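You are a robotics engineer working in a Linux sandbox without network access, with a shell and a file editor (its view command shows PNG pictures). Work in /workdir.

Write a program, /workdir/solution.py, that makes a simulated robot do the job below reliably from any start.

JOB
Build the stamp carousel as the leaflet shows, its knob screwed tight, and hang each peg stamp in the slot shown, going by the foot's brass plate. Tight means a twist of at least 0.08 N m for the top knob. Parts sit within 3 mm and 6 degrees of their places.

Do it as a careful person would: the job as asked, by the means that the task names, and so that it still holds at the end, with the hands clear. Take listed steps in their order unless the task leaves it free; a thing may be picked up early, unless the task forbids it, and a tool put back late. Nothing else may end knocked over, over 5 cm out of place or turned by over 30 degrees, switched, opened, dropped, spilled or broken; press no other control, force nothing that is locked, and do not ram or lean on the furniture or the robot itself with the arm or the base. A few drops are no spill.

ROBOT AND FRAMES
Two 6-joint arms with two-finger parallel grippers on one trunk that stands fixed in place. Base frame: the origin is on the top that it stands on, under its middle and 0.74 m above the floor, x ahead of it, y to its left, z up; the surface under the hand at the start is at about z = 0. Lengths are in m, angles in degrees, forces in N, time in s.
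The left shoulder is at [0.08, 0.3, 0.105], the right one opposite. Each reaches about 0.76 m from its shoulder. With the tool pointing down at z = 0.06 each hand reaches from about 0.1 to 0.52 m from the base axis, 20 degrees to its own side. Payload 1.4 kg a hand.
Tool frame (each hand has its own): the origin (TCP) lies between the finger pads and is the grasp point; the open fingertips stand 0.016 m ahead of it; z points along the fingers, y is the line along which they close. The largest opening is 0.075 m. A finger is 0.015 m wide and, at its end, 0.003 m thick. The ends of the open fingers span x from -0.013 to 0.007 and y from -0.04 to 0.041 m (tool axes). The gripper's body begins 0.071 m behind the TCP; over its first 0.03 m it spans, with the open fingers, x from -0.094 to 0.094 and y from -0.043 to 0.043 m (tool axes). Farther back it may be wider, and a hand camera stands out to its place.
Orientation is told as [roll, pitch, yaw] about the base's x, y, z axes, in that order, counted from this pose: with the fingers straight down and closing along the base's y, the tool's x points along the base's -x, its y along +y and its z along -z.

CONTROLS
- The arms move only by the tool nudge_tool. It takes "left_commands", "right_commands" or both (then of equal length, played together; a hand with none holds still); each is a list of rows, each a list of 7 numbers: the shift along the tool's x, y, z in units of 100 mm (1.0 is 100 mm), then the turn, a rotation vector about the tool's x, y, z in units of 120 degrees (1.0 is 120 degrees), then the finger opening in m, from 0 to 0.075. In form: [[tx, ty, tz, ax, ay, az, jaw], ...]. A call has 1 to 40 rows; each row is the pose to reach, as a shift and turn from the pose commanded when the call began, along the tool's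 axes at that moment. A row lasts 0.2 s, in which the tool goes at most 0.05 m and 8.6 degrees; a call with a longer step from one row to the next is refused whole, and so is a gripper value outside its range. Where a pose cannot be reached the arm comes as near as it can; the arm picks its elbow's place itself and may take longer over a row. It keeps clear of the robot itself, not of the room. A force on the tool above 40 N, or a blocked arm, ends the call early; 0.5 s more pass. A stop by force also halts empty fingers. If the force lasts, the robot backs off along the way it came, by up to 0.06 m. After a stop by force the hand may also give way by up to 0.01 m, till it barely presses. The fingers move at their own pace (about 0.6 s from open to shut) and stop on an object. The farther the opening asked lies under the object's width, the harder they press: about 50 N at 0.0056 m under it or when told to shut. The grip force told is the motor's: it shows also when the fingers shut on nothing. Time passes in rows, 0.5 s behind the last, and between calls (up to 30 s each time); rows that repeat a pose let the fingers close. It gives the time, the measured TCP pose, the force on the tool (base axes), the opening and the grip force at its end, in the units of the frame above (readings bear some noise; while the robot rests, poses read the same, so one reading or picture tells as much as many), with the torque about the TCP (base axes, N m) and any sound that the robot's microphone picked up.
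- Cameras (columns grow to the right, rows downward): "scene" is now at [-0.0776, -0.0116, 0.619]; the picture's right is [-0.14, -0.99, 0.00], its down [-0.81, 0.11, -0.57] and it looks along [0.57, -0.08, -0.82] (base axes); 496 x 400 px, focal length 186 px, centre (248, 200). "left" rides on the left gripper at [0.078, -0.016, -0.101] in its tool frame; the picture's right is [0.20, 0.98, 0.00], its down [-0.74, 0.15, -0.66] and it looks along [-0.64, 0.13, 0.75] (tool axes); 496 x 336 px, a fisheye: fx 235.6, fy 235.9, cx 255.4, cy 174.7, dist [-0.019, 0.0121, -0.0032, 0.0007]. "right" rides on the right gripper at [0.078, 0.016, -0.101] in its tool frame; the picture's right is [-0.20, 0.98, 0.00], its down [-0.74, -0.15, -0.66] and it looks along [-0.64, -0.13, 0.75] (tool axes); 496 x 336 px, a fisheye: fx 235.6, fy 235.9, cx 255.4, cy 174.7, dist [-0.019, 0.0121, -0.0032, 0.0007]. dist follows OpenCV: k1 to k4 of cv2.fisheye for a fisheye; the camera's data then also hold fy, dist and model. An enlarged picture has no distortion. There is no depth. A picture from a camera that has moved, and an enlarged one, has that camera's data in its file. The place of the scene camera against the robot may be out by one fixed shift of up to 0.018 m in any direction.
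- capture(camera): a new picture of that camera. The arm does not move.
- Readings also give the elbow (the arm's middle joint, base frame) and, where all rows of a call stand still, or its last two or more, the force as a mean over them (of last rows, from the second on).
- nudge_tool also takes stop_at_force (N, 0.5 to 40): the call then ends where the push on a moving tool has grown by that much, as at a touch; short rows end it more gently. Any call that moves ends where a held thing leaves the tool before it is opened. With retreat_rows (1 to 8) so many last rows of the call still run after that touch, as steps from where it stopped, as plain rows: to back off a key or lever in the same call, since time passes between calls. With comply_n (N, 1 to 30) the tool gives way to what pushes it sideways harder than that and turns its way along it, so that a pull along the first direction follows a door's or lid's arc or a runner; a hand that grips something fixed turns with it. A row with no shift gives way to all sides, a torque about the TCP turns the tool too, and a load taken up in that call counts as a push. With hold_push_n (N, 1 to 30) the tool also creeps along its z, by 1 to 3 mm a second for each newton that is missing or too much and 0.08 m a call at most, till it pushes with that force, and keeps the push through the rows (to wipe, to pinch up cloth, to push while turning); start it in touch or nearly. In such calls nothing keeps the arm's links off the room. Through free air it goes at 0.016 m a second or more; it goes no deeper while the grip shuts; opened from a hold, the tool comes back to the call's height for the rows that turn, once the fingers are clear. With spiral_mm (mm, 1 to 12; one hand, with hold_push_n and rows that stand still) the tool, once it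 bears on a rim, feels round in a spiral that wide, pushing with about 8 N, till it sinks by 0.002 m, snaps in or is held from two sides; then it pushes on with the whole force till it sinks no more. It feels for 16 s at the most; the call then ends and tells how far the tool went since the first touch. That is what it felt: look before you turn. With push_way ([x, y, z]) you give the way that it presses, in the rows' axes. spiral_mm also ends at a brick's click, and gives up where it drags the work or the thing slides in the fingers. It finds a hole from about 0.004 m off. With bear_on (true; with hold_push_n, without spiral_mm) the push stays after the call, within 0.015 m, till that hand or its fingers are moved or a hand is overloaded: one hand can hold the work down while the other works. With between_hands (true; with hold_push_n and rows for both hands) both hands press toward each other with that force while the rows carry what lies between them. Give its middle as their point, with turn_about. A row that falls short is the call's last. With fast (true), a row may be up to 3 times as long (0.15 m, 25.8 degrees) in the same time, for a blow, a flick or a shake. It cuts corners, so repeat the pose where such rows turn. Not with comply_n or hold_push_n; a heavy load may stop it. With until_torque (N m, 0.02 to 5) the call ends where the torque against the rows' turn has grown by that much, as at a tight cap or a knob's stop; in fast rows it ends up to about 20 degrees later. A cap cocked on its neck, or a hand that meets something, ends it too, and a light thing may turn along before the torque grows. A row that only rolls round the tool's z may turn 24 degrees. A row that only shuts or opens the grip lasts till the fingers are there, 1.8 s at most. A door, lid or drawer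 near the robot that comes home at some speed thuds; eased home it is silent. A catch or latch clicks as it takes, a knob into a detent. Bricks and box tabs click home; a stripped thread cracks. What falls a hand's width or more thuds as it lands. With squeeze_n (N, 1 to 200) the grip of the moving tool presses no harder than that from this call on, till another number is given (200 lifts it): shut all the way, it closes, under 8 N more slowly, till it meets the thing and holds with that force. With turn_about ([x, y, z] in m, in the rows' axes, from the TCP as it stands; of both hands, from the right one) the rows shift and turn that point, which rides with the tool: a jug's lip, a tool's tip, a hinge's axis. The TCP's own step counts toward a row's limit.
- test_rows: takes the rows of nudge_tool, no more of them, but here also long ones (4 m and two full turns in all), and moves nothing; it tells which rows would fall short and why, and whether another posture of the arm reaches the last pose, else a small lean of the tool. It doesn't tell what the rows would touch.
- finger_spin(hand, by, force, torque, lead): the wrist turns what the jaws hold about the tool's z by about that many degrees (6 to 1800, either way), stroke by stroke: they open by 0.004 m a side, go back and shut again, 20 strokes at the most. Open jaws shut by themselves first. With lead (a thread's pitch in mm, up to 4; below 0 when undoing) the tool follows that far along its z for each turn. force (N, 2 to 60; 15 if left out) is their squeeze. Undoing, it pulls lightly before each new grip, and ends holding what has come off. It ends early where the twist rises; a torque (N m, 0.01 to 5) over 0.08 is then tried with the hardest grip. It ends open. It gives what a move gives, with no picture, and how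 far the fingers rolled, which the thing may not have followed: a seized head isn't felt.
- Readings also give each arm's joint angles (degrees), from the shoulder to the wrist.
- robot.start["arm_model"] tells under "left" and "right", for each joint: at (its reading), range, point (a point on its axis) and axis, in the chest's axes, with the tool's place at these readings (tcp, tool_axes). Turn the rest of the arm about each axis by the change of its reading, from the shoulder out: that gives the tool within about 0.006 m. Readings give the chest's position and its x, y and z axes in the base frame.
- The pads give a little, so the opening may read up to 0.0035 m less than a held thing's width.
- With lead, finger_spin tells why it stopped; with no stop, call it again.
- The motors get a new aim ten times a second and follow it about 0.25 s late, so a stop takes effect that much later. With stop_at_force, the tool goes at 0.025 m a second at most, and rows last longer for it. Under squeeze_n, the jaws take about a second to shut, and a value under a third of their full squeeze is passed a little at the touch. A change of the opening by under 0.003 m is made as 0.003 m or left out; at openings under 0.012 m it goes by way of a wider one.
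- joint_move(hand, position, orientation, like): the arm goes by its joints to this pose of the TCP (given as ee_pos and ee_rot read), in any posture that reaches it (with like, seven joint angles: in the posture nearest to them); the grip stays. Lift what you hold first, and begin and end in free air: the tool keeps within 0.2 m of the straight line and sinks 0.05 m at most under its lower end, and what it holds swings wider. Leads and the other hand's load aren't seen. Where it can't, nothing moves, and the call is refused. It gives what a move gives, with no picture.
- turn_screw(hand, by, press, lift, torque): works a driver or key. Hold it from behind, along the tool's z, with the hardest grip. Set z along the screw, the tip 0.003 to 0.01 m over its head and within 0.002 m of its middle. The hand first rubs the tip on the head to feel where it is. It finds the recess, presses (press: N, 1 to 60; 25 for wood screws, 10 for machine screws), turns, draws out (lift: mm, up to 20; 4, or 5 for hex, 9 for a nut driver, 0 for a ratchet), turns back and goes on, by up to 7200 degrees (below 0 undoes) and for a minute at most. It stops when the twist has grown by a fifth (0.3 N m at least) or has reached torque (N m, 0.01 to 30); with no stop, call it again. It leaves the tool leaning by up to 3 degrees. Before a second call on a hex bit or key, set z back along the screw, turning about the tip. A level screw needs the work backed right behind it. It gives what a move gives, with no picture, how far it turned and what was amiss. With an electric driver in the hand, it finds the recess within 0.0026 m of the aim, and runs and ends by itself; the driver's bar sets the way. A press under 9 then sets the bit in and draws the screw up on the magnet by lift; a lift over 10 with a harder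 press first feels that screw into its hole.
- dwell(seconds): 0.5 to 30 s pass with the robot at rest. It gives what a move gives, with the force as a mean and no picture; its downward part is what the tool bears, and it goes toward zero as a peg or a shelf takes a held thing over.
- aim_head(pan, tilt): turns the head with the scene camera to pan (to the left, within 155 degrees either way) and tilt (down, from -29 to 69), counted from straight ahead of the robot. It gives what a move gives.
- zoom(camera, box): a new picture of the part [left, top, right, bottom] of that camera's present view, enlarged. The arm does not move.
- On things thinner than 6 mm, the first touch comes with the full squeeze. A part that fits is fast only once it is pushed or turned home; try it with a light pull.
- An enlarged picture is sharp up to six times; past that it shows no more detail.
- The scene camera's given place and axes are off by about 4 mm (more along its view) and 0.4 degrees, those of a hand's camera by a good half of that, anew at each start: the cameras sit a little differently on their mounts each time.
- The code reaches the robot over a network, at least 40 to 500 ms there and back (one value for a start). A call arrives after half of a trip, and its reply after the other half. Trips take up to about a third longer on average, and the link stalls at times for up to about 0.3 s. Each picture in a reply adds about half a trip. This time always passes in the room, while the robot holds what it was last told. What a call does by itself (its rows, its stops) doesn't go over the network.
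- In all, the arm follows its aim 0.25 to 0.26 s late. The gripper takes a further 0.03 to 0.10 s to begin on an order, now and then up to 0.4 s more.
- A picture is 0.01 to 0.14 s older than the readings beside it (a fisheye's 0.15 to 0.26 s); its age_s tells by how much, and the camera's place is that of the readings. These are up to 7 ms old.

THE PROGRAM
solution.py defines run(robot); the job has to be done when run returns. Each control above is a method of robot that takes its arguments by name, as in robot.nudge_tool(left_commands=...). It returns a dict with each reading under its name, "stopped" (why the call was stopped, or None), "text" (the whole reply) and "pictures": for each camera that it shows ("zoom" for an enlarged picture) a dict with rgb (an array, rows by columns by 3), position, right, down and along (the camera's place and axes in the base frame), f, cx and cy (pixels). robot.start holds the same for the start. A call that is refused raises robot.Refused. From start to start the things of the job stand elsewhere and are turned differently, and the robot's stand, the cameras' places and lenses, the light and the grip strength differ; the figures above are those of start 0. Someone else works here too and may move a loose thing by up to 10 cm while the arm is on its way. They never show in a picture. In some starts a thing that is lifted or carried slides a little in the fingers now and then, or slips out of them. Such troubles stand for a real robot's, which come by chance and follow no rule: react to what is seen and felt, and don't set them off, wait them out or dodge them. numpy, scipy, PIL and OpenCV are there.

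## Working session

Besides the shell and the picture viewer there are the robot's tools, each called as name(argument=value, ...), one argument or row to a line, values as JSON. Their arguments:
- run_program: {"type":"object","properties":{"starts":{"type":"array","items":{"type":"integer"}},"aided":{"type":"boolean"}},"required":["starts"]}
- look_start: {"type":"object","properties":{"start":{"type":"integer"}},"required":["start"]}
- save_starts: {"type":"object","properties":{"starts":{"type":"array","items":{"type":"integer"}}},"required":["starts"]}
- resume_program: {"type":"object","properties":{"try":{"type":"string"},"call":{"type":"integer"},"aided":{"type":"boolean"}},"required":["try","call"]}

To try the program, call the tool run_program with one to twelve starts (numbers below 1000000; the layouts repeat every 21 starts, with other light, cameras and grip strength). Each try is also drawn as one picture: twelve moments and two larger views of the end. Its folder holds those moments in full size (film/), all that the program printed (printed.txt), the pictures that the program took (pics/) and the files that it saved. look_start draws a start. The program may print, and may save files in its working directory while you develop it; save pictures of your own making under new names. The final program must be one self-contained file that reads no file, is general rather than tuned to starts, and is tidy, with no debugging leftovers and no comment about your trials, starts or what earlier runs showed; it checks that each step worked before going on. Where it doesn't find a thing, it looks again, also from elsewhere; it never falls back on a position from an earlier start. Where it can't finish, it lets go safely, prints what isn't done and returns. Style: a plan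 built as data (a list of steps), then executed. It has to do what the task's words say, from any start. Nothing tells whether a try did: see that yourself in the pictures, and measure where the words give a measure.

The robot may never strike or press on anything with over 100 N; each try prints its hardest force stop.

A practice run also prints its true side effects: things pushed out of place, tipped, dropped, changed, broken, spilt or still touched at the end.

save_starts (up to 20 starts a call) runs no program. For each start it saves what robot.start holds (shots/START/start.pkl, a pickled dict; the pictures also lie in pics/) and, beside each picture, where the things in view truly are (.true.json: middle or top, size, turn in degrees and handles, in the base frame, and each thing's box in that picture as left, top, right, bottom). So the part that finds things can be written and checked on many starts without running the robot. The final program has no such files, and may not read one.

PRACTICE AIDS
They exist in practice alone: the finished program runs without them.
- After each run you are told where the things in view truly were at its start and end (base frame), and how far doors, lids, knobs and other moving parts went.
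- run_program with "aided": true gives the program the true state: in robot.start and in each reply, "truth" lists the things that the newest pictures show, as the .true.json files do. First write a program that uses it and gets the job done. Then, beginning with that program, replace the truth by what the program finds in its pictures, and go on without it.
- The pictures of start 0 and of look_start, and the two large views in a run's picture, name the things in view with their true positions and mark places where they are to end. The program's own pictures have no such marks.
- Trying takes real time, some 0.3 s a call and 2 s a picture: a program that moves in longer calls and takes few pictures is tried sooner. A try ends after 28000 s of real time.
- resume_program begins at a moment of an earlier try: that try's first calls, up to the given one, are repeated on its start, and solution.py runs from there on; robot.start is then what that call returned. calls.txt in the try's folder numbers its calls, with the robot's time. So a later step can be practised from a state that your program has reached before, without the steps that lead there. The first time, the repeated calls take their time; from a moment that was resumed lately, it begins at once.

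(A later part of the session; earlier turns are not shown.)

```bash
cd /workdir; cat src/k_moves.py src/l_look.py
```

```text
# ---------------------------------------------------------------- moving

SETTLED = np.repeat([1.5 * MM, 0.6 * DEG], 3)


def row(command, aim, jaw):
    twist = command.twist_to(aim)
    return [float(v) for v in (*(twist[:3] @ command.R / 0.1), *(twist[3:] @ command.R / (120 * DEG)), jaw)]


class Mover:
    """Moves the arms by their true poses."""

    def __init__(self, world):
        self.world, self.arms = world, list(world.arms.values())

    def load(self, arm):
        return next((part for part in self.world.parts.values() if part.held and part.parent is arm), None)

    def other(self, arm):
        return self.arms[arm is self.arms[0]]

    def bulk(self, arm, opening=0):
        """Balls for a hand as it is now, with its load, or opened farther."""
        part = self.load(arm)
        return hand_balls(arm, max(arm.opening, opening), part and (part, self.world.local(part)))

    def play(self, arm, aims, **options):
        """Plays aims, poses as the robot should come to read them, as rows. Returns why it was stopped, if it was."""
        before, commands = arm.reading, [aim.nudged(-arm.droop) for aim in aims]
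        rows = [row(arm.command, command, arm.jaw) for command in commands]
        reply = self.world.call('nudge_tool', **{arm.name + '_commands': rows}, **options)
        stopped = reply['stopped'] or ('the arm fell short of a pose' if 'out of reach' in reply['text'] else None)
        arm.command = arm.reading.nudged(-arm.droop) if stopped else commands[-1]
        gone = before.twist_to(arm.reading)
        self.world.belief.fade(arm.name + ' play', 0.95 * np.exp(-norm(gone[:3]) / 0.1 - norm(gone[3:]) / (30 * DEG)), PLAY)
        part = self.load(arm)
        if part and stopped:
            self.world.call('dwell', seconds=1.0)
        if part and arm.opening < arm.held_width - 5 * MM:
            self.world.lose(part)
            arm.way_back = [arm.pose.shifted(HOVER * UP)]
            raise Trouble(f'{part.name} has slipped out of the fingers')
        return stopped

    def aims_along(self, arm, legs, pace):
        """Aims that take the tool along legs (lists of true poses), pausing after each. `pace` is a row's length."""
        aims, q, lag, turn_pace = [arm.aim], arm.joints, arm.lag, 7.5 * DEG * min(1, pace / 0.012)
        for leg in legs:
            joints = [arm.joints_for(pose) for pose in leg]
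            if min(joint_margin(angles) for angles in joints) < -0.5 * DEG:
                raise Trouble('a pose is out of reach')
            if abs(joints[-1][0] - q[0]) > 0.04 * DEG:
                lag = -np.sign(joints[-1][0] - q[0]) * BACKLASH
            poses = aims[-1:] + [arm.chain(angles + vec(arm.lag - lag, 0, 0, 0, 0, 0))[0] for angles in joints]
            steps = [a.twist_to(b) for a, b in zip(poses, poses[1:])]
            total = np.r_[0, np.cumsum([max(norm(step[:3]) / pace, norm(step[3:]) / turn_pace, 1e-6) for step in steps])]
            for at in np.linspace(0, total[-1], int(np.ceil(total[-1])) + 1)[1:]:
                k = min(np.searchsorted(total, at), len(steps)) - 1
                aims.append(poses[k].nudged(steps[k] * (at - total[k]) / (total[k + 1] - total[k])))
            aims.append(aims[-1])
            q = joints[-1]
        return aims[1:] + aims[-1:]

    def follow(self, arm, legs, pace=0.03, free=False):
        """Takes the tool along legs and learns how far it rests from its command; in `free` air a large miss counts in full."""
        aims = self.aims_along(arm, legs, pace)
        for first in range(0, len(aims), 40):
            stopped = self.play(arm, aims[first:first + 40])
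            if stopped:
                raise Trouble(stopped)
        miss = arm.aim.twist_to(arm.reading)
        if norm(miss[:3]) > 12 * MM and arm.force > 12:
            arm.way_back = arm.way_back or [arm.pose.shifted(HOVER * UP)]
            raise Trouble('the hand has met something')
        arm.droop += 0.45 * miss.clip(-SETTLED, SETTLED) + free * (miss - miss.clip(-1.5 * SETTLED, 1.5 * SETTLED))

    def glide(self, arm, *goals, pace=0.012):
        """Straight moves from goal to goal. Returns how far the tool stays behind the last."""
        stops = [arm.pose, *goals]
        way = unit(stops[-1].p - stops[-2].p)
        self.follow(arm, [line(a, b) for a, b in zip(stops, stops[1:])], pace)
        return way @ (goals[-1].p - arm.pose.p)

    def settle(self, arm, goal, within, axes=np.eye(3)):
        """Corrects the tool till it is within these distances of the goal along these axes."""
        for _ in range(3):
            miss = arm.pose.twist_to(goal)
            if np.all(np.abs(miss[:3] @ axes) < within) and norm(miss[3:]) < 1.2 * DEG:
                break
            self.glide(arm, goal, pace=0.006)

    def set_jaw(self, arm, opening, **options):
        arm.jaw = opening
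        self.play(arm, [arm.aim] * 3, **options)

    def way_to(self, arm, goal, opening=0):
        """The legs of a way to a pose that is clear of all things, or None. It may need a sidestep or a detour."""
        balls, loaded, other = self.bulk(arm, opening), bool(self.load(arm)), self.other(arm)
        space = Space(self.world, balls=placed(self.bulk(other), other.pose))
        for step in chain([[]], sidesteps(space, arm, arm.pose, balls)):
            for detour in [], [self.parking(arm)]:
                stops = [step[-1] if step else arm.pose, *detour, goal]
                stages = [route(space, arm, start, end, balls, loaded) for start, end in zip(stops, stops[1:])]
                if None not in stages:
                    return sum(stages, [step] if step else [])
        return None

    def travel(self, arm, goal, opening=0):
        arm.target, legs = goal, self.way_to(arm, goal, opening)
        if legs is None:
            raise Trouble('there is no clear way')
        arm.jaw, arm.way_back = opening or arm.jaw, []
        if legs:
            self.follow(arm, legs, free=True)

    def back_out(self, arm):
        """Leaves a tight place by the way that was noted for it, first letting go of what is not to be carried."""
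        if arm.jaw == 0 and not self.load(arm):
            self.set_jaw(arm, min(arm.opening + 0.01, OPEN))
        way, arm.way_back = arm.way_back, []
        joints = [raised(arm, pose.shifted(-1 * MM * UP), pose.p[2]) for pose in way]
        way = [arm.pose_at(q) for q in joints if q is not None]
        if way:
            self.glide(arm, *way, pace=0.008)

    def parking(self, arm):
        """Where a hand waits: out at its side, but with a load well over the table."""
        place = vec(0.28, 0.23, 0.15) if self.load(arm) else vec(0.22, 0.36, 0.25)
        return Pose(place * [1, arm.side, 1], tool_axes(10 * DEG * arm.side, 35 * DEG))

    def parked(self, arm):
        return norm(arm.pose.p - self.parking(arm).p) < 0.02

    def park(self, arm):
        """Takes a hand to where it waits. The other one goes first if it is in the way."""
        if not self.parked(arm):
            if self.way_to(arm, self.parking(arm)) is None:
                self.travel(self.other(arm), self.parking(self.other(arm)))
            self.travel(arm, self.parking(arm))

    def park_both(self):
        for arm in sorted(self.arms, key=lambda arm: (len(arm.mishaps), abs(arm.pose.p[1]))):
            self.park(arm)
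# ---------------------------------------------------------------- looking

# Places from which the left hand's camera overlooks the table: x, y, z, yaw, tilt. The right hand's are mirrored.
LOOKOUTS = ((0.24, 0.22, 0.19, -45, 18), (0.39, 0.18, 0.19, -80, 29), (0.36, 0.09, 0.21, 10, 26),
            (0.23, 0.02, 0.19, -10, 22), (0.21, 0.12, 0.18, -85, 18))


class Looker(Mover):
    """Keeps track of where the parts are. `steady` holds those that were looked for anew and found where they had been."""

    def __init__(self, world):
        super().__init__(world)
        self.steady = set()

    def seek(self, sighting):
        """Looks in a picture for the missing parts, and closer where a hand's wide view leaves a doubt. Returns such places."""
        world, missing = self.world, self.world.unknown()
        leads = Finder(world, sighting, WORK_AREA).find(missing, 0.66) if missing else []
        for part, place in leads:
            if sighting.camera != 'scene' and not part.known:
                self.finder_at(sighting.camera, part, place).find([part], 0.64)
        refound = [part for part in missing if part.known and part.last_place is not None]
        self.steady -= set(missing)
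        self.steady |= {part for part in refound if norm(world.pose(part).p - part.last_place) < 4 * MM}
        return [place for _, place in leads]

    def finder_at(self, camera, part, place):
        """A finder for an enlarged picture of one place where a part may be."""
        sighting = self.world.zoom(camera, place, max(0.13, 3 * part.radius))
        return Finder(self.world, sighting, place[:2, None] + vec(-0.045, 0.045))

    def review(self, sighting):
        """Learns from a picture and seeks the loose parts that have left their places. Returns those."""
        world = self.world
        seen = world.measure(sighting)
        built = [seen.get(part.name) for part in world.parts.values() if part.mounted or part is world.foot]
        seen['foot'] = any(built) or False not in built
        gone = [part for part in world.parts.values() if part.loose and seen.get(part.name) is False and part not in self.steady]
        for part in gone:
            world.lose(part)
        if gone:
            self.seek(sighting)
        return [part for part in gone if part not in self.steady]

    def look(self, arm):
        """A look round before the hand goes in among the parts."""
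        moved = self.review(self.world.capture(arm.name))
        if moved:
            raise Trouble(' and '.join(part.name for part in moved) + ' not found in its place')

    def hover(self, arm, tool, opening):
        """Brings one open hand to a pose, with the other out of the way unless it holds something out, and looks round."""
        if not self.load(self.other(arm)):
            self.park(self.other(arm))
        self.travel(arm, tool, opening)
        self.look(arm)

    def peer(self, arm, part, point, width=0.085):
        """A close look at a point. Tells whether the part is where it is thought to be: True, False, or None for unclear."""
        return self.world.measure(self.world.zoom(arm.name, point, width)).get(part.name)

    def lookouts(self):
        """Arms and poses from which their cameras overlook the table."""
        for arm, (x, y, z, yaw, tilt) in product(self.arms, LOOKOUTS):
            pose = Pose([x, y * arm.side, z], tool_axes(yaw * arm.side * DEG, tilt * DEG))
            if Space(self.world).gaps(pose, hand_balls(arm, OPEN)).min() > 15 * MM and joint_margin(arm.joints_for(pose)) > DEG:
                yield arm, pose

    def viewpoints(self, point, without=()):
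        """Arms and poses from which their cameras have close sights of a point, from different sides, the freest first."""
        space, options, views = Space(self.world, without), [], []
        for arm, yaw, back, tilt in product(self.arms, SPINS[::2], (0, 0.04, 0.08), (22, 44)):
            tool = Pose(point + 0.075 * UP - back * level(yaw), tool_axes(yaw, tilt * DEG))
            cost = unease(arm, [(space, tool, hand_balls(arm, OPEN))]) + 6 * space.screening(tool(arm.mount.p), point)
            options.append((cost + back / 0.02 + tilt / 10, arm, tool, unit(tool(arm.mount.p) - point)))
        for cost, arm, tool, sight in sorted(options, key=lambda option: option[0]):
            if cost < np.inf and all(sight @ other < 0.7 for *_, other in views):
                views.append((arm, tool, sight))
        return [view[:2] for view in views]

    def search_round(self, leads):
        """Arms and poses for a search: close to the doubtful places, over the table, and all round the foot."""
        world = self.world
        yield from (view for place in leads for view in self.viewpoints(place)[:1])
        yield from self.lookouts()
        for angle in SPINS[2::4] if world.foot.known else ():
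            yield from self.viewpoints(world.pose(world.foot).p + 0.075 * level(angle) + 0.013 * UP)[:1]

    def look_from(self, arm, pose):
        self.park(self.other(arm))
        self.travel(arm, pose, OPEN)
        return self.world.capture(arm.name)

    def get_ready(self):
        """Finds the parts, and learns where the cameras and hands truly are."""
        world = self.world
        world.call('aim_head', pan=0, tilt=55)
        self.park_both()
        world.capture('scene')
        self.seek(world.panorama())
        for part in world.parts.values():
            if part.known:
                world.lay(part, world.pose(part), 2.5, 1.5)
        world.belief.reset('scene', SCENE_DOUBT, world.belief.x[world.belief.at['scene']])
        for arm, pose in self.lookouts():
            sighting = self.look_from(arm, pose)
            world.measure(sighting, ['rim 1', 'rim -1'])
            world.measure(sighting)
            self.seek(sighting)
        self.survey()
        if not world.foot.known:
            raise Trouble('the foot is not found')
        world.fence = fence_around([world.pose(part).p[:2] for part in world.parts.values() if part.known])

    def survey(self):
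        """Looks over the table from the head, and from the hands as long as a part is missing."""
        self.park_both()
        sighting = self.world.panorama()
        self.review(sighting)
        leads = self.seek(sighting)
        if not any(part.keyed for part in self.world.unknown()):
            self.world.clutter = Finder(self.world, sighting, WORK_AREA).clutter()
        for arm, pose in self.search_round(leads) if self.world.unknown() else ():
            if not self.load(arm):
                sighting = self.look_from(arm, pose)
                self.world.measure(sighting)
                self.seek(sighting)
                if not self.world.unknown():
                    break
        self.park_both()

    def examine(self, part):
        """Looks closely at a part that may have toppled, and again from another side: one outline can suit several poses."""
        world, middle, guesses = self.world, self.world.pose(part)(part.middle * UP), []
        views = self.viewpoints(middle, [part]) if part.strayed and not part.keyed and part not in self.steady else []
        for (arm, tool), least in zip(views, (0.45, 0.85)):
            self.steady.add(part)
            self.hover(arm, tool, OPEN)
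            world.lose(part)
            guesses = self.finder_at(arm.name, part, middle).ranking(part, guesses)
            if not guesses or guesses[0][0] < least:
                raise Trouble(f'{part.name} is not under the hand')
            world.lay(part, guesses[0][1], 3, 5)

    def square_hole(self, wheel):
        """Looks which way the wheel's square hole is turned; eight slots leave that open by 45 degrees."""
        world, top = self.world, DIM[wheel.name]['h'] * MM
        views = self.viewpoints(world.pose(wheel)(wheel.middle * UP), [wheel])
        if not views:
            raise Trouble(f'{wheel.name} is out of reach')
        arm, tool = views[0]
        self.hover(arm, tool, OPEN)
        sighting = world.zoom(arm.name, world.pose(wheel)(top * UP), 0.05)
        world.measure(sighting)
        camera = world.camera(arm.name, sighting.view, world.belief.x)[0]
        ring = np.array([circle(radius * MM, top, 64) for radius in (4.7, 5.0, 5.3)])
        light = sample(sighting.image, sighting.view.project((camera.inverse() @ world.pose(wheel))(ring))).mean((0, 2))
        if light @ np.cos(4 * np.arange(64) * 2 * np.pi / 64) < 0:
            wheel.rest = wheel.rest @ Pose(R=rot_z(np.pi / 4))
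```

```bash
cd /workdir; sed -n 1,200p src/m_work.py; sed -n 1,60p runs/055_start153/dev.txt | cut -c1-260; ls runs/055_start153 runs/055_start153/pics runs/055_start153/m | head -120
```

```text
# ---------------------------------------------------------------- handling the parts

SQUEEZE = 25
SLOT_LIFT, THREAD_PITCH, KNOB_PRESSED = 6.5 * MM, 1 * MM, SPINDLE_TOP - 7.5 * MM
# The twist at which a stroke of the knob ends, well over the 0.08 N m that count as tight.
TWIST = 0.15
# Doubt (mm, degrees) of a part's place in the fingers, and of a stamp's in its slot.
HELD, HUNG = (0.9, 0.4, 0.9, 0.8, 1.5, 0.8), (1.2, 1.2, 0.3, 1.5, 1.5, 0)


class Worker(Looker):
    """Takes and fits the parts. Each way of fitting has a second half that tells how the part sits, as `peer` does."""

    # -- taking and putting down

    def reach_round(self, part, grip, spin, opening):
        """Puts the open fingers round a part where it rests or is held out. Tells whether the part is there."""
        world, arm = self.world, grip.arm

        def goal(up):
            return grip.tool(world.pose(part), spin).shifted(up * (world.pose(part).axis if part.held else UP))

        height = 0.03 if part.mounted else grip.hover if part.loose else HOVER
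        self.hover(arm, goal(height), opening)
        arm.way_back = [goal(height)]
        self.glide(arm, goal(height - 0.006), goal(0.016))
        seen = self.peer(arm, part, world.pose(part)(part.middle * UP), 0.075)
        if part.loose and not seen:
            world.lose(part)
        if not part.known or seen is False:
            return False
        self.glide(arm, goal(0), pace=0.008)
        self.settle(arm, goal(0), 1.2 * MM)
        if part.kind == 'collar' and part.loose and grip.from_above:
            self.glide(arm, goal(-3 * MM), pace=0.003)
        return True

    def shut_on(self, part, grip):
        self.set_jaw(grip.arm, 0.0, squeeze_n=SQUEEZE)
        if abs(grip.arm.opening - grip.width + 1 * MM) > 3 * MM:
            if part.loose:
                self.world.lose(part)
            raise Trouble(f'{part.name} is not in the fingers')
        grip.arm.held_width = grip.arm.opening

    def grasp(self, part, grip, spin, opening):
        """Closes the fingers on a part, which centres it between them."""
        if not self.reach_round(part, grip, spin, opening):
            raise Trouble(f'{part.name} is not under the hand')
        self.shut_on(part, grip)
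        held = grip.arm.pose.inverse() @ self.world.pose(part) @ Pose(grip.pivot * UP)
        centred = Pose(held.p * [1, 0, 1], turn_onto(held.axis, held.axis * ([0, 1, 0] if grip.by_ends else [1, 0, 1])) @ held.R)
        self.world.put(part, grip.arm, centred @ Pose(-grip.pivot * UP), HELD, grip.pivot)

    def take(self, part, pick):
        """Takes a part off the table."""
        arm = pick.grip.arm
        self.grasp(part, pick.grip, pick.spin, pick.grip.wide)
        lifts = [0.003 * UP, pick.way_out + 0.003 * UP] * int(pick.way_out.any()) + [pick.way_out + HOVER * UP]
        arm.way_back = [arm.pose.shifted(lifts[-1])]
        self.glide(arm, *[arm.pose.shifted(lift) for lift in lifts])

    def grip_on(self, part):
        """The grip in which a part is held."""
        return Grip(part.parent, part, self.world.local(part).inverse(), part.parent.opening + 1 * MM)

    def grip_at(self, part, seat):
        """The easiest grip and turn for a part that is on its seat."""
        choice = choose_turn(seat, [grip_from_above(arm, part, tilt * DEG) for arm in self.arms for tilt in seat.tilts])
        if not choice:
            raise Trouble(f'{part.name} is out of reach')
        return choice

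    def watch_hold(self, part, point, sure):
        """Measures how the part sits in the fingers, and what lies round the point. Unless `sure`, an unclear sight will do."""
        world, arm = self.world, part.parent
        world.unsettle(part, 0.6, 0.05, 0.6, 0.2, 1, 0.2)
        if part.keyed:
            world.measure(world.capture(arm.name))
        seen = self.peer(arm, part, point)
        if seen or seen is None and not sure:
            return True
        world.unsettle(part, 4, 0.3, 4, 1, 10, 1)
        world.measure(world.capture(arm.name))
        return bool(self.peer(arm, part, point))

    def check_hold(self, part, point, sure=True):
        if not self.watch_hold(part, point, sure):
            raise Trouble(f'{part.name} is not seen in the fingers')

    def goal(self, part, parent, place, turn):
        """The tool's pose that brings the held part to a place on the parent."""
        return self.world.pose(parent) @ place @ Pose(R=rot_z(turn)) @ self.world.local(part).inverse()

    def let_go(self, grip, rise):
        """Opens the fingers and lifts the hand."""
        self.set_jaw(grip.arm, grip.ajar)
        grip.arm.way_back = [grip.arm.pose.shifted(rise * UP)]
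        self.back_out(grip.arm)

    def nudge_foot(self, amount):
        """Notes that a touch may have moved the foot by so many millimetres and degrees."""
        self.world.unsettle(self.world.foot, amount, amount, 0, 0, 0, amount)

    def off_seat(self, part, seat):
        return norm(self.world.local(part)(part.pivot * UP) - seat.home(part.pivot * UP))

    def put_down(self, part, seat, grip, turn):
        """Sets a part on the table."""
        world, arm = self.world, grip.arm

        def goal(up):
            return self.goal(part, None, seat.home.shifted(up * UP), turn)

        self.travel(arm, goal(FLIGHT_FLOOR))
        self.look(arm)
        self.watch_hold(part, world.pose(part)(part.middle * UP), True)
        arm.way_back = [goal(FLIGHT_FLOOR)]
        self.glide(arm, goal(0.01))
        self.glide(arm, goal(-2 * MM), pace=0.004)
        world.lay(part, seat.home @ Pose(R=rot_z(turn)), 2, 3)
        self.let_go(grip, grip.hover)
        self.look(arm)

    def ground_under(self, arm, top):
        """Where a hand that goes straight down from a pose meets the table, or None if something is in the way."""
        balls, space = self.bulk(arm), Space(self.world)
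        bottom = top.shifted(-(top(balls[:, :3])[:, 2] - balls[:, 3]).min() * UP)
        return bottom if min(space.gaps(pose, balls)[1:].min() for pose in line(top, bottom)) > 0 else None

    def let_down(self, part):
        """The last resort for a held part: it is left on the table as it is held, at a roomy place if there is a way to one."""
        grip, arm = self.grip_on(part), part.parent
        for place, aside in product(spare_places(self.world, part, arm), vec(0, 30, -30) * DEG):
            over = Pose(place + 0.12 * UP, tool_axes(azimuth(place - arm.shoulder) + aside, 35 * DEG))
            if self.ground_under(arm, over) and self.way_to(arm, over) is not None:
                self.travel(arm, over)
                break
        ground = self.ground_under(arm, arm.pose)
        if not ground:
            raise Trouble(f'there is no room under {part.name}')
        self.glide(arm, ground, pace=0.006)
        self.world.lose(part)
        self.let_go(grip, HOVER)

    def pass_over(self, part, seat):
        """Passes a part that was picked up toppled to the other hand. Tells whether there was a way to."""
        world, held = self.world, self.grip_on(part)
        choice = OtherHand(world, part, seat).choose(held)
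        if choice:
            pose, grip, spin = choice
            self.park(grip.arm)
            self.travel(held.arm, held.tool(pose, 0))
            self.watch_hold(part, world.pose(part)(part.middle * UP), True)
            world.unsettle(part, 1.5, 1.5, 1.5, 1, 1, 1)
            self.grasp(part, grip, spin, grip.wide)
            world.unsettle(part, 1, 0, 1, 1, 2, 1)
            self.set_jaw(held.arm, held.ajar)
            self.back_out(grip.arm)
            self.park(held.arm)
        return bool(choice)

    def push_carousel(self, part):
        """Slides the carousel, with shut fingers, off a part that lies under its rim. Tells whether there was a way to."""
        world = self.world
        push = choose_push(world, part)
        if push:
            arm, tool, way = push
            beside, over = tool.shifted(-STAND_OFF * way), tool.shifted(HOVER * UP - STAND_OFF * way)
            self.hover(arm, over, 1 * MM)
            arm.way_back = [beside, over]
            self.glide(arm, beside)
            try:
                behind = self.glide(arm, tool.shifted(0.7 * PUSH * way), pace=0.003)
                self.glide(arm, tool.shifted((PUSH + min(behind, 0.015)) * way), pace=0.003)
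            finally:
                world.foot.rest = world.foot.rest.shifted(max(0, way @ (arm.pose.p - tool.p)) * way)
                self.nudge_foot(4)
            self.back_out(arm)
            self.survey()
        return bool(push)

    # -- the spindle

    def bring_to_spindle(self, part, turn):
        """Brings a part just over the spindle's top."""
        self.travel(part.parent, self.goal(part, self.world.foot, Pose((SPINDLE_TOP + 0.016) * UP), turn))
        self.look(part.parent)
        self.check_hold(part, self.world.pose(self.world.foot)((SPINDLE_TOP + 0.004) * UP))
        self.glide(part.parent, self.goal(part, self.world.foot, Pose((SPINDLE_TOP + 0.005) * UP), turn))

    def lower_on_spindle(self, part, turn, start, end, slack, pace):
        """Lines a part up with the spindle at one height and lowers it toward another, till it lags by less than `slack`."""
        world, arm = self.world, part.parent

        def goal(height):
            return self.goal(part, world.foot, Pose(height * UP), turn)

        for _ in range(4):
            arm.way_back = [goal(SPINDLE_TOP + 0.016)]
270 see scene zoom n=620 low=foot:0.62/19,sleeve1:0.00/28!
  rank yellow 0.97@[137.4 290.8  26.1][0. 0. 1.]
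  rank sleeve1 0.95@[500.3   2.   18. ][0. 0. 1.] 0.81@[508.    2.   10.3][-1.  0.  0.] 0.80@[508.    2.   10.3][ 1. -0.  0.]
find scene zoom yellow:0.95@[137.4 290.8   0. ][0. 0. 1.] sleeve1:0.93@[500.2   2.    0. ][0. 0. 1.]
END recover calls 6 real 10 cpu 9
CHECKPOINT 271 recover
272 move right 27 t=443.5 at=[154.8 211.9  98.3] miss=[-3.5  0.1  2.7 -0.  -0.3  0.5] w=74.6 F=[-0.9, -1.3, -0.5] T=[0.0, -0.02, -0.02]  
273 see right full n=9 low=yellow:0.38/25 dtool=[0. 0. 0. 0. 0. 0.]
  rank yellow 0.51@[135.5 310.3  26.1][0. 0. 1.]
===== yellow left tilt -26 spin 10 cost 52.5/14.9 at [135.5 310.3   0. ] out [0. 0. 0.]
275 move right 27 t=450.8 at=[ 216.3 -360.5  253.3] miss=[ 3.6  0.5 -3.3  0.3  0.4  0. ] w=74.6 F=[-0.3, 0.8, 0.0] T=[-0.01, -0.02, -0.05]  
276 move left 10 t=453.4 at=[138.1 304.7  89.6] miss=[ 1.6 -0.8  0.8  0.4  0.   0.2] w=37.6 F=[-0.7, 1.4, -0.7] T=[0.02, 0.02, -0.03]  
277 see left full n=3 low=yellow:0.16/22! dtool=[0. 0. 0. 0. 0. 0.]
278 move left 6 t=455.5 at=[125.1 314.3  78.2] miss=[ 14.1 -10.3 -12.5  -2.7  -4.2   1.6] w=37.2 F=[0.9, -0.2, 12.7] T=[-0.15, -0.02, 0.06]  
PRINT the large yellow stamp: the hand has met something
279 move left 6 t=457.3 at=[142.6 303.8  89.5] miss=[-0.9  0.2  0.8 -0.2  0.1 -0.1] w=37.6 F=[-0.7, -0.7, 0.2] T=[0.0, -0.02, 0.01]  
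===== yellow left tilt -26 spin 10 cost 57.6/19.9 at [135.5 310.3   0. ] out [0. 0. 0.]
280 move left 3 t=459.1 at=[140.4 304.2  90.3] miss=[-0.7 -0.3  0.1 -0.2  0.2 -0.2] w=37.6 F=[0.3, -0.7, 0.0] T=[-0.02, 0.01, -0.02]  
281 see left full n=21 low= dtool=[ 0.2  0.9  0.2 -0.  -0.1 -0. ]
282 move left 7 t=461.5 at=[139.9 289.4  66.3] miss=[ 0.8 -0.9 -0.  -0.1  0.1  0.3] w=37.6 F=[0.1, -0.5, 1.0] T=[0.0, 0.0, 0.01]  
283 see left zoom n=76 low= dtool=[-0.1  0.1 -0.3 -0.1 -0.1  0. ]
284 move left 4 t=463.2 at=[140.7 288.4  49.9] miss=[ 0.2 -0.   0.4 -0.1 -0.3 -0.1] w=37.6 F=[-0.6, -0.9, 0.1] T=[0.04, 0.0, -0.02]  
285 move left 3 t=465.2 at=[139.9 289.1  50.4] miss=[ 0.9 -0.5 -0.3 -0.1 -0.3  0.4] w=22.4 F=[0.1, -0.4, 2.7] T=[-0.07, -0.04, 0.01]  
286 move left 6 t=466.9 at=[140.8 288.5  90.1] miss=[-0.9  0.5  0.4 -0.   0.1 -0. ] w=21.8 F=[0.6, 1.0, -1.5] T=[-0.04, -0.03, -0.03]  
287 move left 11 t=469.8 at=[291.7 219.2 116. ] miss=[ 0.6 -0.2 -1.9  0.1 -0.1 -0.1] w=21.8 F=[-0.7, -0.2, -0.1] T=[0.02, 0.01, 0.0]  
288 see left full n=202 low= dtool=[ 1.1 -0.8  1.2 -0.6 -0.3  0.3] held yellow 0.74/17 off=[-5.6 -7.  -0.4  9.2 -6.8  1.3] onfoot=[  64.9 -182.2   65.2] lean=[  5.2 -10.8]
289 see left zoom n=49 low= dtool=[-0.  0.  0. -0.  0. -0.] held yellow 0.72/67 off=[-4.6 -7.7 -3.6 10.5 -7.6  1.2] onfoot=[  65.8 -181.7   68.4] lean=[  5.8 -12.1]
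290 move left 7 t=472.7 at=[292.9 217.5  58.4] miss=[-0.2  0.2  0.2  0.6 -0.  -0. ] w=21.8 F=[-0.6, 0.1, -0.3] T=[-0.03, 0.0, 0.02]  
291 move left 5 t=474.2 at=[290.1 218.7  50.7] miss=[ 3.1 -1.4 -3.4 -0.  -0.9 -0. ] w=21.6 F=[1.7, -0.8, 6.5] T=[-0.04, -0.04, -0.01]  
292 move left 3 t=475.6 at=[291.5 217.3  47.3] miss=[1.  0.6 0.6 0.1 0.  0. ] w=31.7 F=[-0.1, 0.8, 1.6] T=[-0.01, 0.07, 0.0]  
293 move left 7 t=477.6 at=[291.6 217.   85.2] miss=[-0.2  0.4  2.1  0.   0.1  0. ] w=31.7 F=[0.0, 0.4, -0.7] T=[-0.02, 0.01, -0.02]  
294 see left full n=165 low= dtool=[ 1.6 -0.8  1.2 -0.4 -0.1  0.2]
PRINT the large yellow stamp: yellow was hard to set aside
===== yellow left tilt 30 spin 50 cost 5.4/0.3 at [285.2 216.7   0. ] out [0. 0. 0.]
295 move left 10 t=481.2 at=[278.  215.3  91.2] miss=[ 0.2  0.1  0.4 -0.1  0.   0.3] w=34.5 F=[0.4, 0.8, 0.8] T=[0.0, 0.01, -0.01]  
296 see left full n=106 low= dtool=[ 0.  -0.6  0.7 -0.2 -0.1 -0.1]
297 move left 6 t=483.4 at=[279.  215.   68.8] miss=[ 0.4 -0.7 -0.2  0.  -0.1 -0.2] w=34.5 F=[-1.2, 0.8, -0.6] T=[-0.01, 0.0, -0.03]  
298 see left zoom n=168 low= dtool=[ 0.8  0.2 -0.7 -0.  -0.2  0. ]
299 move left 4 t=485.0 at=[279.4 214.1  52.3] miss=[-0.4 -0.2  0.5 -0.1 -0.   0. ] w=34.5 F=[0.8, 0.1, 1.2] T=[-0.01, 0.03, 0.02]  
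300 move left 3 t=487.0 at=[279.3 213.8  51.7] miss=[-0.2  0.2  0.9 -0.2  0.1  0.1] w=18.7 F=[-0.3, 0.3, -0.1] T=[0.02, 0.01, -0.01]  
301 move left 6 t=488.8 at=[280.5 212.9  91. ] miss=[-1.6  0.4  0.8  0.1  0.  -0.2] w=18.7 F=[0.2, 0.6, -0.1] T=[0.01, 0.0, -0.01]  
302 move left 25 t=494.6 at=[341.5 -72.1 117.2] miss=[-1.2 -1.3  1.7 -0.2  0.1 -0.1] w=18.7 F=[0.4, -1.4, 1.2] T=[-0.02, -0.02, -0.02]  
303 see left full n=232 low= dtool=[-0.9 -0.6 -0.2  0.4 -0.1 -0.2] held yellow 1.00/28 off=[ 1.  -0.8 -0.8  0.5  1.  -0.2] onfoot=[-36.6  91.3  65.5] lean=[-1.1  1. ]
304 see left zoom n=173 low= dtool=[-0.  0.  0.  0.  0.  0.] held yellow 0.99/102 off=[ 0.5 -0.7 -1.   0.6  0.3  0. ] onfoot=[-36.8  91.6  65.9] lean=[-0.7  0.5]
305 move left 10 t=497.7 at=[337.5 -60.9  84.1] miss=[ 0.7  1.4  0.6 -0.2  0.1  0.1] w=18.7 F=[0.6, -0.6, 0.2] T=[0.01, 0.0, 0.02]  
306 see left zoom n=142 low= dtool=[ 0.3  0.7 -0.3  0.  -0.  -0. ] held yellow 1.00/34 off=[ 0.2 -0.7 -1.1  0.6  0.3 -0. ] onfoot=[-32.6  80.3  32.9] lean=[0.1 0. ]
307 move left 5 t=499.5 at=[335.7 -48.8  84.2] miss=[-0.3 -0.1  0.4 -0.1  0.   0. ] w=18.7 F=[0.9, -1.0, 0.3] T=[-0.01, -0.02, -0.01]  
308 move left 6 t=501.3 at=[333.9 -37.8  82.5] miss=[-1.1  2.2  0.2  0.4  0.2  0. ] w=18.7 F=[1.1, -2.9, -0.4] T=[-0.01, 0.03, -0.02]  
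309 move left 4 t=502.7 at=[333.9 -37.9  79.9] miss=[ 0.1  0.1 -1.5  0.2  0.2  0.2] w=18.7 F=[0.8, 0.1, -0.6] T=[0.02, 0.02, 0.01]  
310 move left 3 t=503.9 at=[333.7 -37.2  78.6] miss=[ 0.3 -0.7  0.5  0.1 -0.   0.2] w=28.6 F=[-0.1, -0.6, -0.4] T=[0.01, 0.01, -0.02]  
311 move left 7 t=505.9 at=[333.3 -37.2 118. ] miss=[-0.3 -0.6  0.7  0.1  0.1 -0. ] w=28.6 F=[-0.6, -0.2, 0.3] T=[-0.04, 0.03, 0.01]  
312 see left zoom n=257 low= dtool=[ 0.5  0.1  0.1  0.1 -0.1 -0. ]
DONE the large yellow stamp off [-0.8 -0.  -0.1] [-0.8  1.3  0. ] wheel [-0.1  0.1  0.8] calls 41 real 42 cpu 5
CHECKPOINT 313 the large yellow stamp
314 move left 20 t=512.0 at=[219.4 360.2 251.8] miss=[ 0.2 -0.5 -1.7 -0.1 -0.1 -0.3] w=28.6 F=[0.1, -0.5, 0.3] T=[0.01, -0.01, 0.02]  
315 see scene zoom n=457 low=
END the inspection calls 2 real 2 cpu 0
CHECKPOINT 316 the inspection
END clearing the hands calls 0 real 0 cpu 0
CHECKPOINT 317 clearing the hands
runs/055_start153:
calls.txt
ck271.pkl
ck313.pkl
ck316.pkl
ck317.pkl
dev.txt
film
film.png
first.txt
log.pkl
m
pics
printed.txt
solution.py
start.pkl

runs/055_start153/m:
0270.jpg
0270.pkl
0273.jpg
0273.pkl
0277.jpg
0277.pkl
0281.jpg
0281.pkl
0283.jpg
0283.pkl
0288.jpg
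0288.pkl
0289.jpg
0289.pkl
0294.jpg
0294.pkl
0296.jpg
0296.pkl
0298.jpg
0298.pkl
0303.jpg
0303.pkl
0304.jpg
0304.pkl
0306.jpg
0306.pkl
0312.jpg
0312.pkl
0315.jpg
0315.pkl

runs/055_start153/pics:
302_scene.json
302_scene.png
303_zoom.json
303_zoom.png
304_zoom.json
304_zoom.png
305_zoom.json
305_zoom.png
306_zoom.json
306_zoom.png
307_zoom.json
307_zoom.png
308_zoom.json
308_zoom.png
311_right.json
311_right.png
312_zoom.json
312_zoom.png
316_left.json
316_left.png
320_left.json
320_left.png
322_zoom.json
322_zoom.png
327_left.json
327_left.png
328_zoom.json
328_zoom.png
334_left.json
334_left.png
336_left.json
336_left.png
338_zoom.json
338_zoom.png
343_left.json
343_left.png
344_zoom.json
344_zoom.png
346_zoom.json
346_zoom.png
353_zoom.json
353_zoom.png
356_zoom.json
356_zoom.png
```

```bash
cd /workdir; python3 mont.py o.png 3 1.0 runs/055_start153/pics/311_right.png runs/055_start153/pics/312_zoom.png runs/055_start153/pics/316_left.png runs/055_start153/pics/320_left.png runs/055_start153/pics/322_zoom.png runs/055_start153/m/0273.jpg; sed -n 200,370p src/m_work.py
```

```text
            arm.way_back = [goal(SPINDLE_TOP + 0.016)]
            self.nudge_foot(0.2)
            self.check_hold(part, world.pose(world.foot)((start + 0.004) * UP), sure=False)
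            self.settle(arm, goal(start), vec(0.6, 0.6, 2) * MM)
            if self.glide(arm, goal(end), pace=pace) < slack:
                return
            self.glide(arm, goal(start))
        raise Trouble(f'{part.name} does not go onto the spindle')

    def thread(self, part, seat, grip, turn):
        """Slides a collar, sleeve or wheel down the spindle."""
        world, arm, lowest = self.world, grip.arm, seat.lowest(grip)
        self.bring_to_spindle(part, turn)
        stages = np.maximum(SPINDLE_TOP + vec(5, -7, -22) * MM, lowest)
        for start, end in zip(stages, stages[1:]):
            self.lower_on_spindle(part, turn, start, end, 3 * MM, 0.004)
        bottom = self.goal(part, world.foot, Pose(lowest * UP), turn)
        if lowest < stages[-1] - 4 * MM and self.glide(arm, bottom, pace=0.008) > 6 * MM:
            raise Trouble(f'{part.name} sticks on the spindle')
        self.nudge_foot(0.6)
        world.put(part, world.foot, seat.home, (0.5, 0.5, 1, 0.5, 0.5, 3) if part.keyed else (0.3, 0.3, 1, 0.3, 0.3, 0))
        self.let_go(grip, max(0.02, SPINDLE_TOP + 0.03 - arm.pose.p[2]))

    def confirm_threaded(self, part, seat, arm):
        self.world.measure(self.world.capture(arm.name))
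        seen = self.peer(arm, part, self.world.pose(part)(part.middle * UP))
        return seen and bool(self.world.local(part).p[2] < seat.height + 2.8 * MM)

    # -- the slots

    def check_slot(self, part, seat, sure):
        self.world.unsettle(seat.parent, 0.1, 0.1, 0, 0.2, 0.2, 0.3)
        self.check_hold(part, self.world.pose(part)((seat.neck - 0.006) * UP), sure)

    def hang(self, part, seat, grip, turn):
        """Slides a stamp into its slot and lets it down on its head."""
        arm, mouth = grip.arm, seat.rim + 3 * MM

        def goal(out, up=SLOT_LIFT):
            return self.goal(part, seat.parent, seat.at(out, up), turn)

        self.travel(arm, goal(seat.entry, HOVER))
        self.look(arm)
        self.check_slot(part, seat, sure=True)
        arm.way_back = [goal(seat.entry, HOVER)]
        self.glide(arm, goal(seat.entry, HOVER - 0.006), goal(seat.entry), goal(mouth))
        for _ in range(4):
            arm.way_back = [goal(seat.entry), goal(seat.entry, HOVER)]
            self.check_slot(part, seat, sure=False)
            self.settle(arm, goal(mouth), vec(2, 0.55, 2.5) * MM, seat.axes)
            if self.glide(arm, goal(seat.rim - 8 * MM), pace=0.004) < 3 * MM:
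                return self.lodge(part, seat, grip, turn)
            self.glide(arm, goal(mouth))
        raise Trouble(f'{part.name} does not go into its slot')

    def lodge(self, part, seat, grip, turn):
        """Takes a stamp to the end of its slot, turns the wheel square to the foot with it, and leaves it hanging."""
        world, arm, wheel = self.world, grip.arm, seat.parent

        def goal(out, up=4.5 * MM):
            return self.goal(part, wheel, seat.at(out, up), turn)

        arm.way_back = [goal(seat.entry, SLOT_LIFT), goal(seat.entry, HOVER)]
        for beyond in vec(4.5, 8.5, 12.5) * MM:
            self.glide(arm, goal(-beyond), pace=0.004)
            end = (arm.pose.p - goal(0).p) @ seat.axes[:, 0]
            if end + beyond > 2.3 * MM:
                break
        if end > 6 * MM:
            raise Trouble(f'{part.name} sticks in its slot')
        wheel.rest = Pose(R=rot_z(-np.clip(azimuth(world.local(wheel).R[:, 0]), -4 * DEG, 4 * DEG))) @ wheel.rest
        self.glide(arm, goal(end, 0.3 * MM), pace=0.003)
        self.nudge_foot(0.4)
        world.unsettle(wheel, 0.2, 0.2, 0, 0.8, 0.8, 1.5)
        world.put(part, wheel, seat.home, HUNG, seat.neck)
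        self.let_go(grip, HOVER)

    def confirm_hung(self, part, seat, arm):
        """Looks how the stamp hangs, and takes it to the slot's end if it hangs short of that."""
        world = self.world
        sighting = world.zoom(arm.name, world.pose(part)(seat.neck * UP), 0.085)
        seen = world.measure(sighting).get(part.name)
        for out in vec(5, 10, 15) * MM:
            if not seen:
                with world.supposing():
                    world.put(part, seat.parent, seat.at(out, 0), HUNG, seat.neck)
                    tally, pose = world.fit_alone(sighting, part)
                if tally.likeness > 0.66 and tally.found > 15:
                    world.put(part, seat.parent, pose, HUNG, seat.neck)
                    seen = True
        if not seen or self.off_seat(part, seat) < 2 * MM:
            return seen
        grip, turn = self.grip_at(part, seat)
        self.grasp(part, grip, turn, grip.ajar)
        self.glide(grip.arm, grip.arm.pose.shifted(4 * MM * UP), pace=0.003)
        self.lodge(part, seat, grip, 0.0)
        return None

    # -- the knob

    def twist(self, grip, pose, turn, by, pace=0.012):
        """Turns the gripped knob clockwise. Tells whether the twist rose to its limit."""
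        aims = self.aims_along(grip.arm, [grip.arc(pose, turn, turn - by)], pace)
        stopped = self.play(grip.arm, aims, until_torque=TWIST)
        if stopped and 'torque' not in stopped:
            raise Trouble(stopped)
        return bool(stopped)

    def sunk(self, part, depth=2.3 * MM):
        """Whether the held knob is on the stud and has sunk this far over its tip."""
        if not part.held:
            return False
        place = self.world.pose(part).p
        return place[2] < SPINDLE_TOP - depth and norm((place - self.world.pose(self.world.foot).p)[:2]) < 6 * MM

    def sink_knob(self, part, turn):
        """Turns the knob to and fro under a light push, till a stroke forward leaves it well sunk."""
        world = self.world
        for aside in [0 * UP] + [2 * MM * level(angle) for angle in SPINS[::9]]:
            if not self.sunk(part, 0.8 * MM):
                raise Trouble('the knob has missed the stud')
            grip, axis = self.grip_on(part), world.pose(world.foot).shifted(KNOB_PRESSED * UP + aside)
            if aside.any():
                self.follow(grip.arm, [grip.arc(axis, turn - STROKE, turn)], pace=0.012)
            self.twist(grip, axis, turn, STROKE)
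            self.nudge_foot(0.3)
            self.check_hold(part, world.pose(part).p, sure=False)
            if self.sunk(part):
                return
        raise Trouble('the knob does not sink onto the stud')

    def start_knob(self, part, seat, grip, turn):
        """Starts the knob on its thread. One that may have caught is let go in any case: it would lift the carousel."""
        world = self.world
        self.bring_to_spindle(part, turn)
        self.lower_on_spindle(part, turn, SPINDLE_TOP + 4 * MM, KNOB_PRESSED, 7 * MM, 0.002)
        self.check_hold(part, world.pose(part).p, sure=False)
        grip.arm.way_back.insert(0, grip.arm.pose)
        try:
            self.sink_knob(part, turn)
        finally:
            if self.sunk(part):
                world.put(part, world.foot, Pose(world.pose(part).p[2] * UP), (0.2, 0.2, 1, 0, 0, 0))
                self.let_go(grip, 0.03)

    def tighten(self, part, seat, arm):
        """Screws the knob down stroke by stroke, till it is on its seat and a second, slow stroke meets the twist too."""
        world, stops, snug = self.world, 0, False
        grip, turn = self.grip_at(part, seat)
        if not self.reach_round(part, grip, turn, grip.wide):
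            return False
        for count in range(45):
            self.shut_on(part, grip)
            push = 4 * MM if world.local(part).p[2] > SPINDLE_TOP - 4.2 * MM else 1 * MM
            stopped = self.twist(grip, world.pose(part).shifted(-push * UP), turn, *((20 * DEG, 0.003) if snug else (STROKE,)))
            self.nudge_foot(1.5 if stopped else 0.3)
            if stopped and snug:
                self.let_go(grip, 0.03)
                return True
            self.set_jaw(grip.arm, grip.wide)
            self.follow(grip.arm, [grip.arc(world.pose(part), grip.spin_on(world.pose(part)), turn)])
            if not stopped and not snug:
                part.rest = part.rest.shifted(-THREAD_PITCH * STROKE / (2 * np.pi) * UP)
            if stopped or count % 3 == 2:
                world.unsettle(part, 0, 0, 0.7, 0, 0, 0)
                if self.peer(grip.arm, part, world.pose(part).p) is False:
                    return False
            snug, stops = stopped and self.off_seat(part, seat) < 2.7 * MM, stops + stopped
            if stops > 4:
                break
        raise Trouble('the knob does not come tight on its seat')
```

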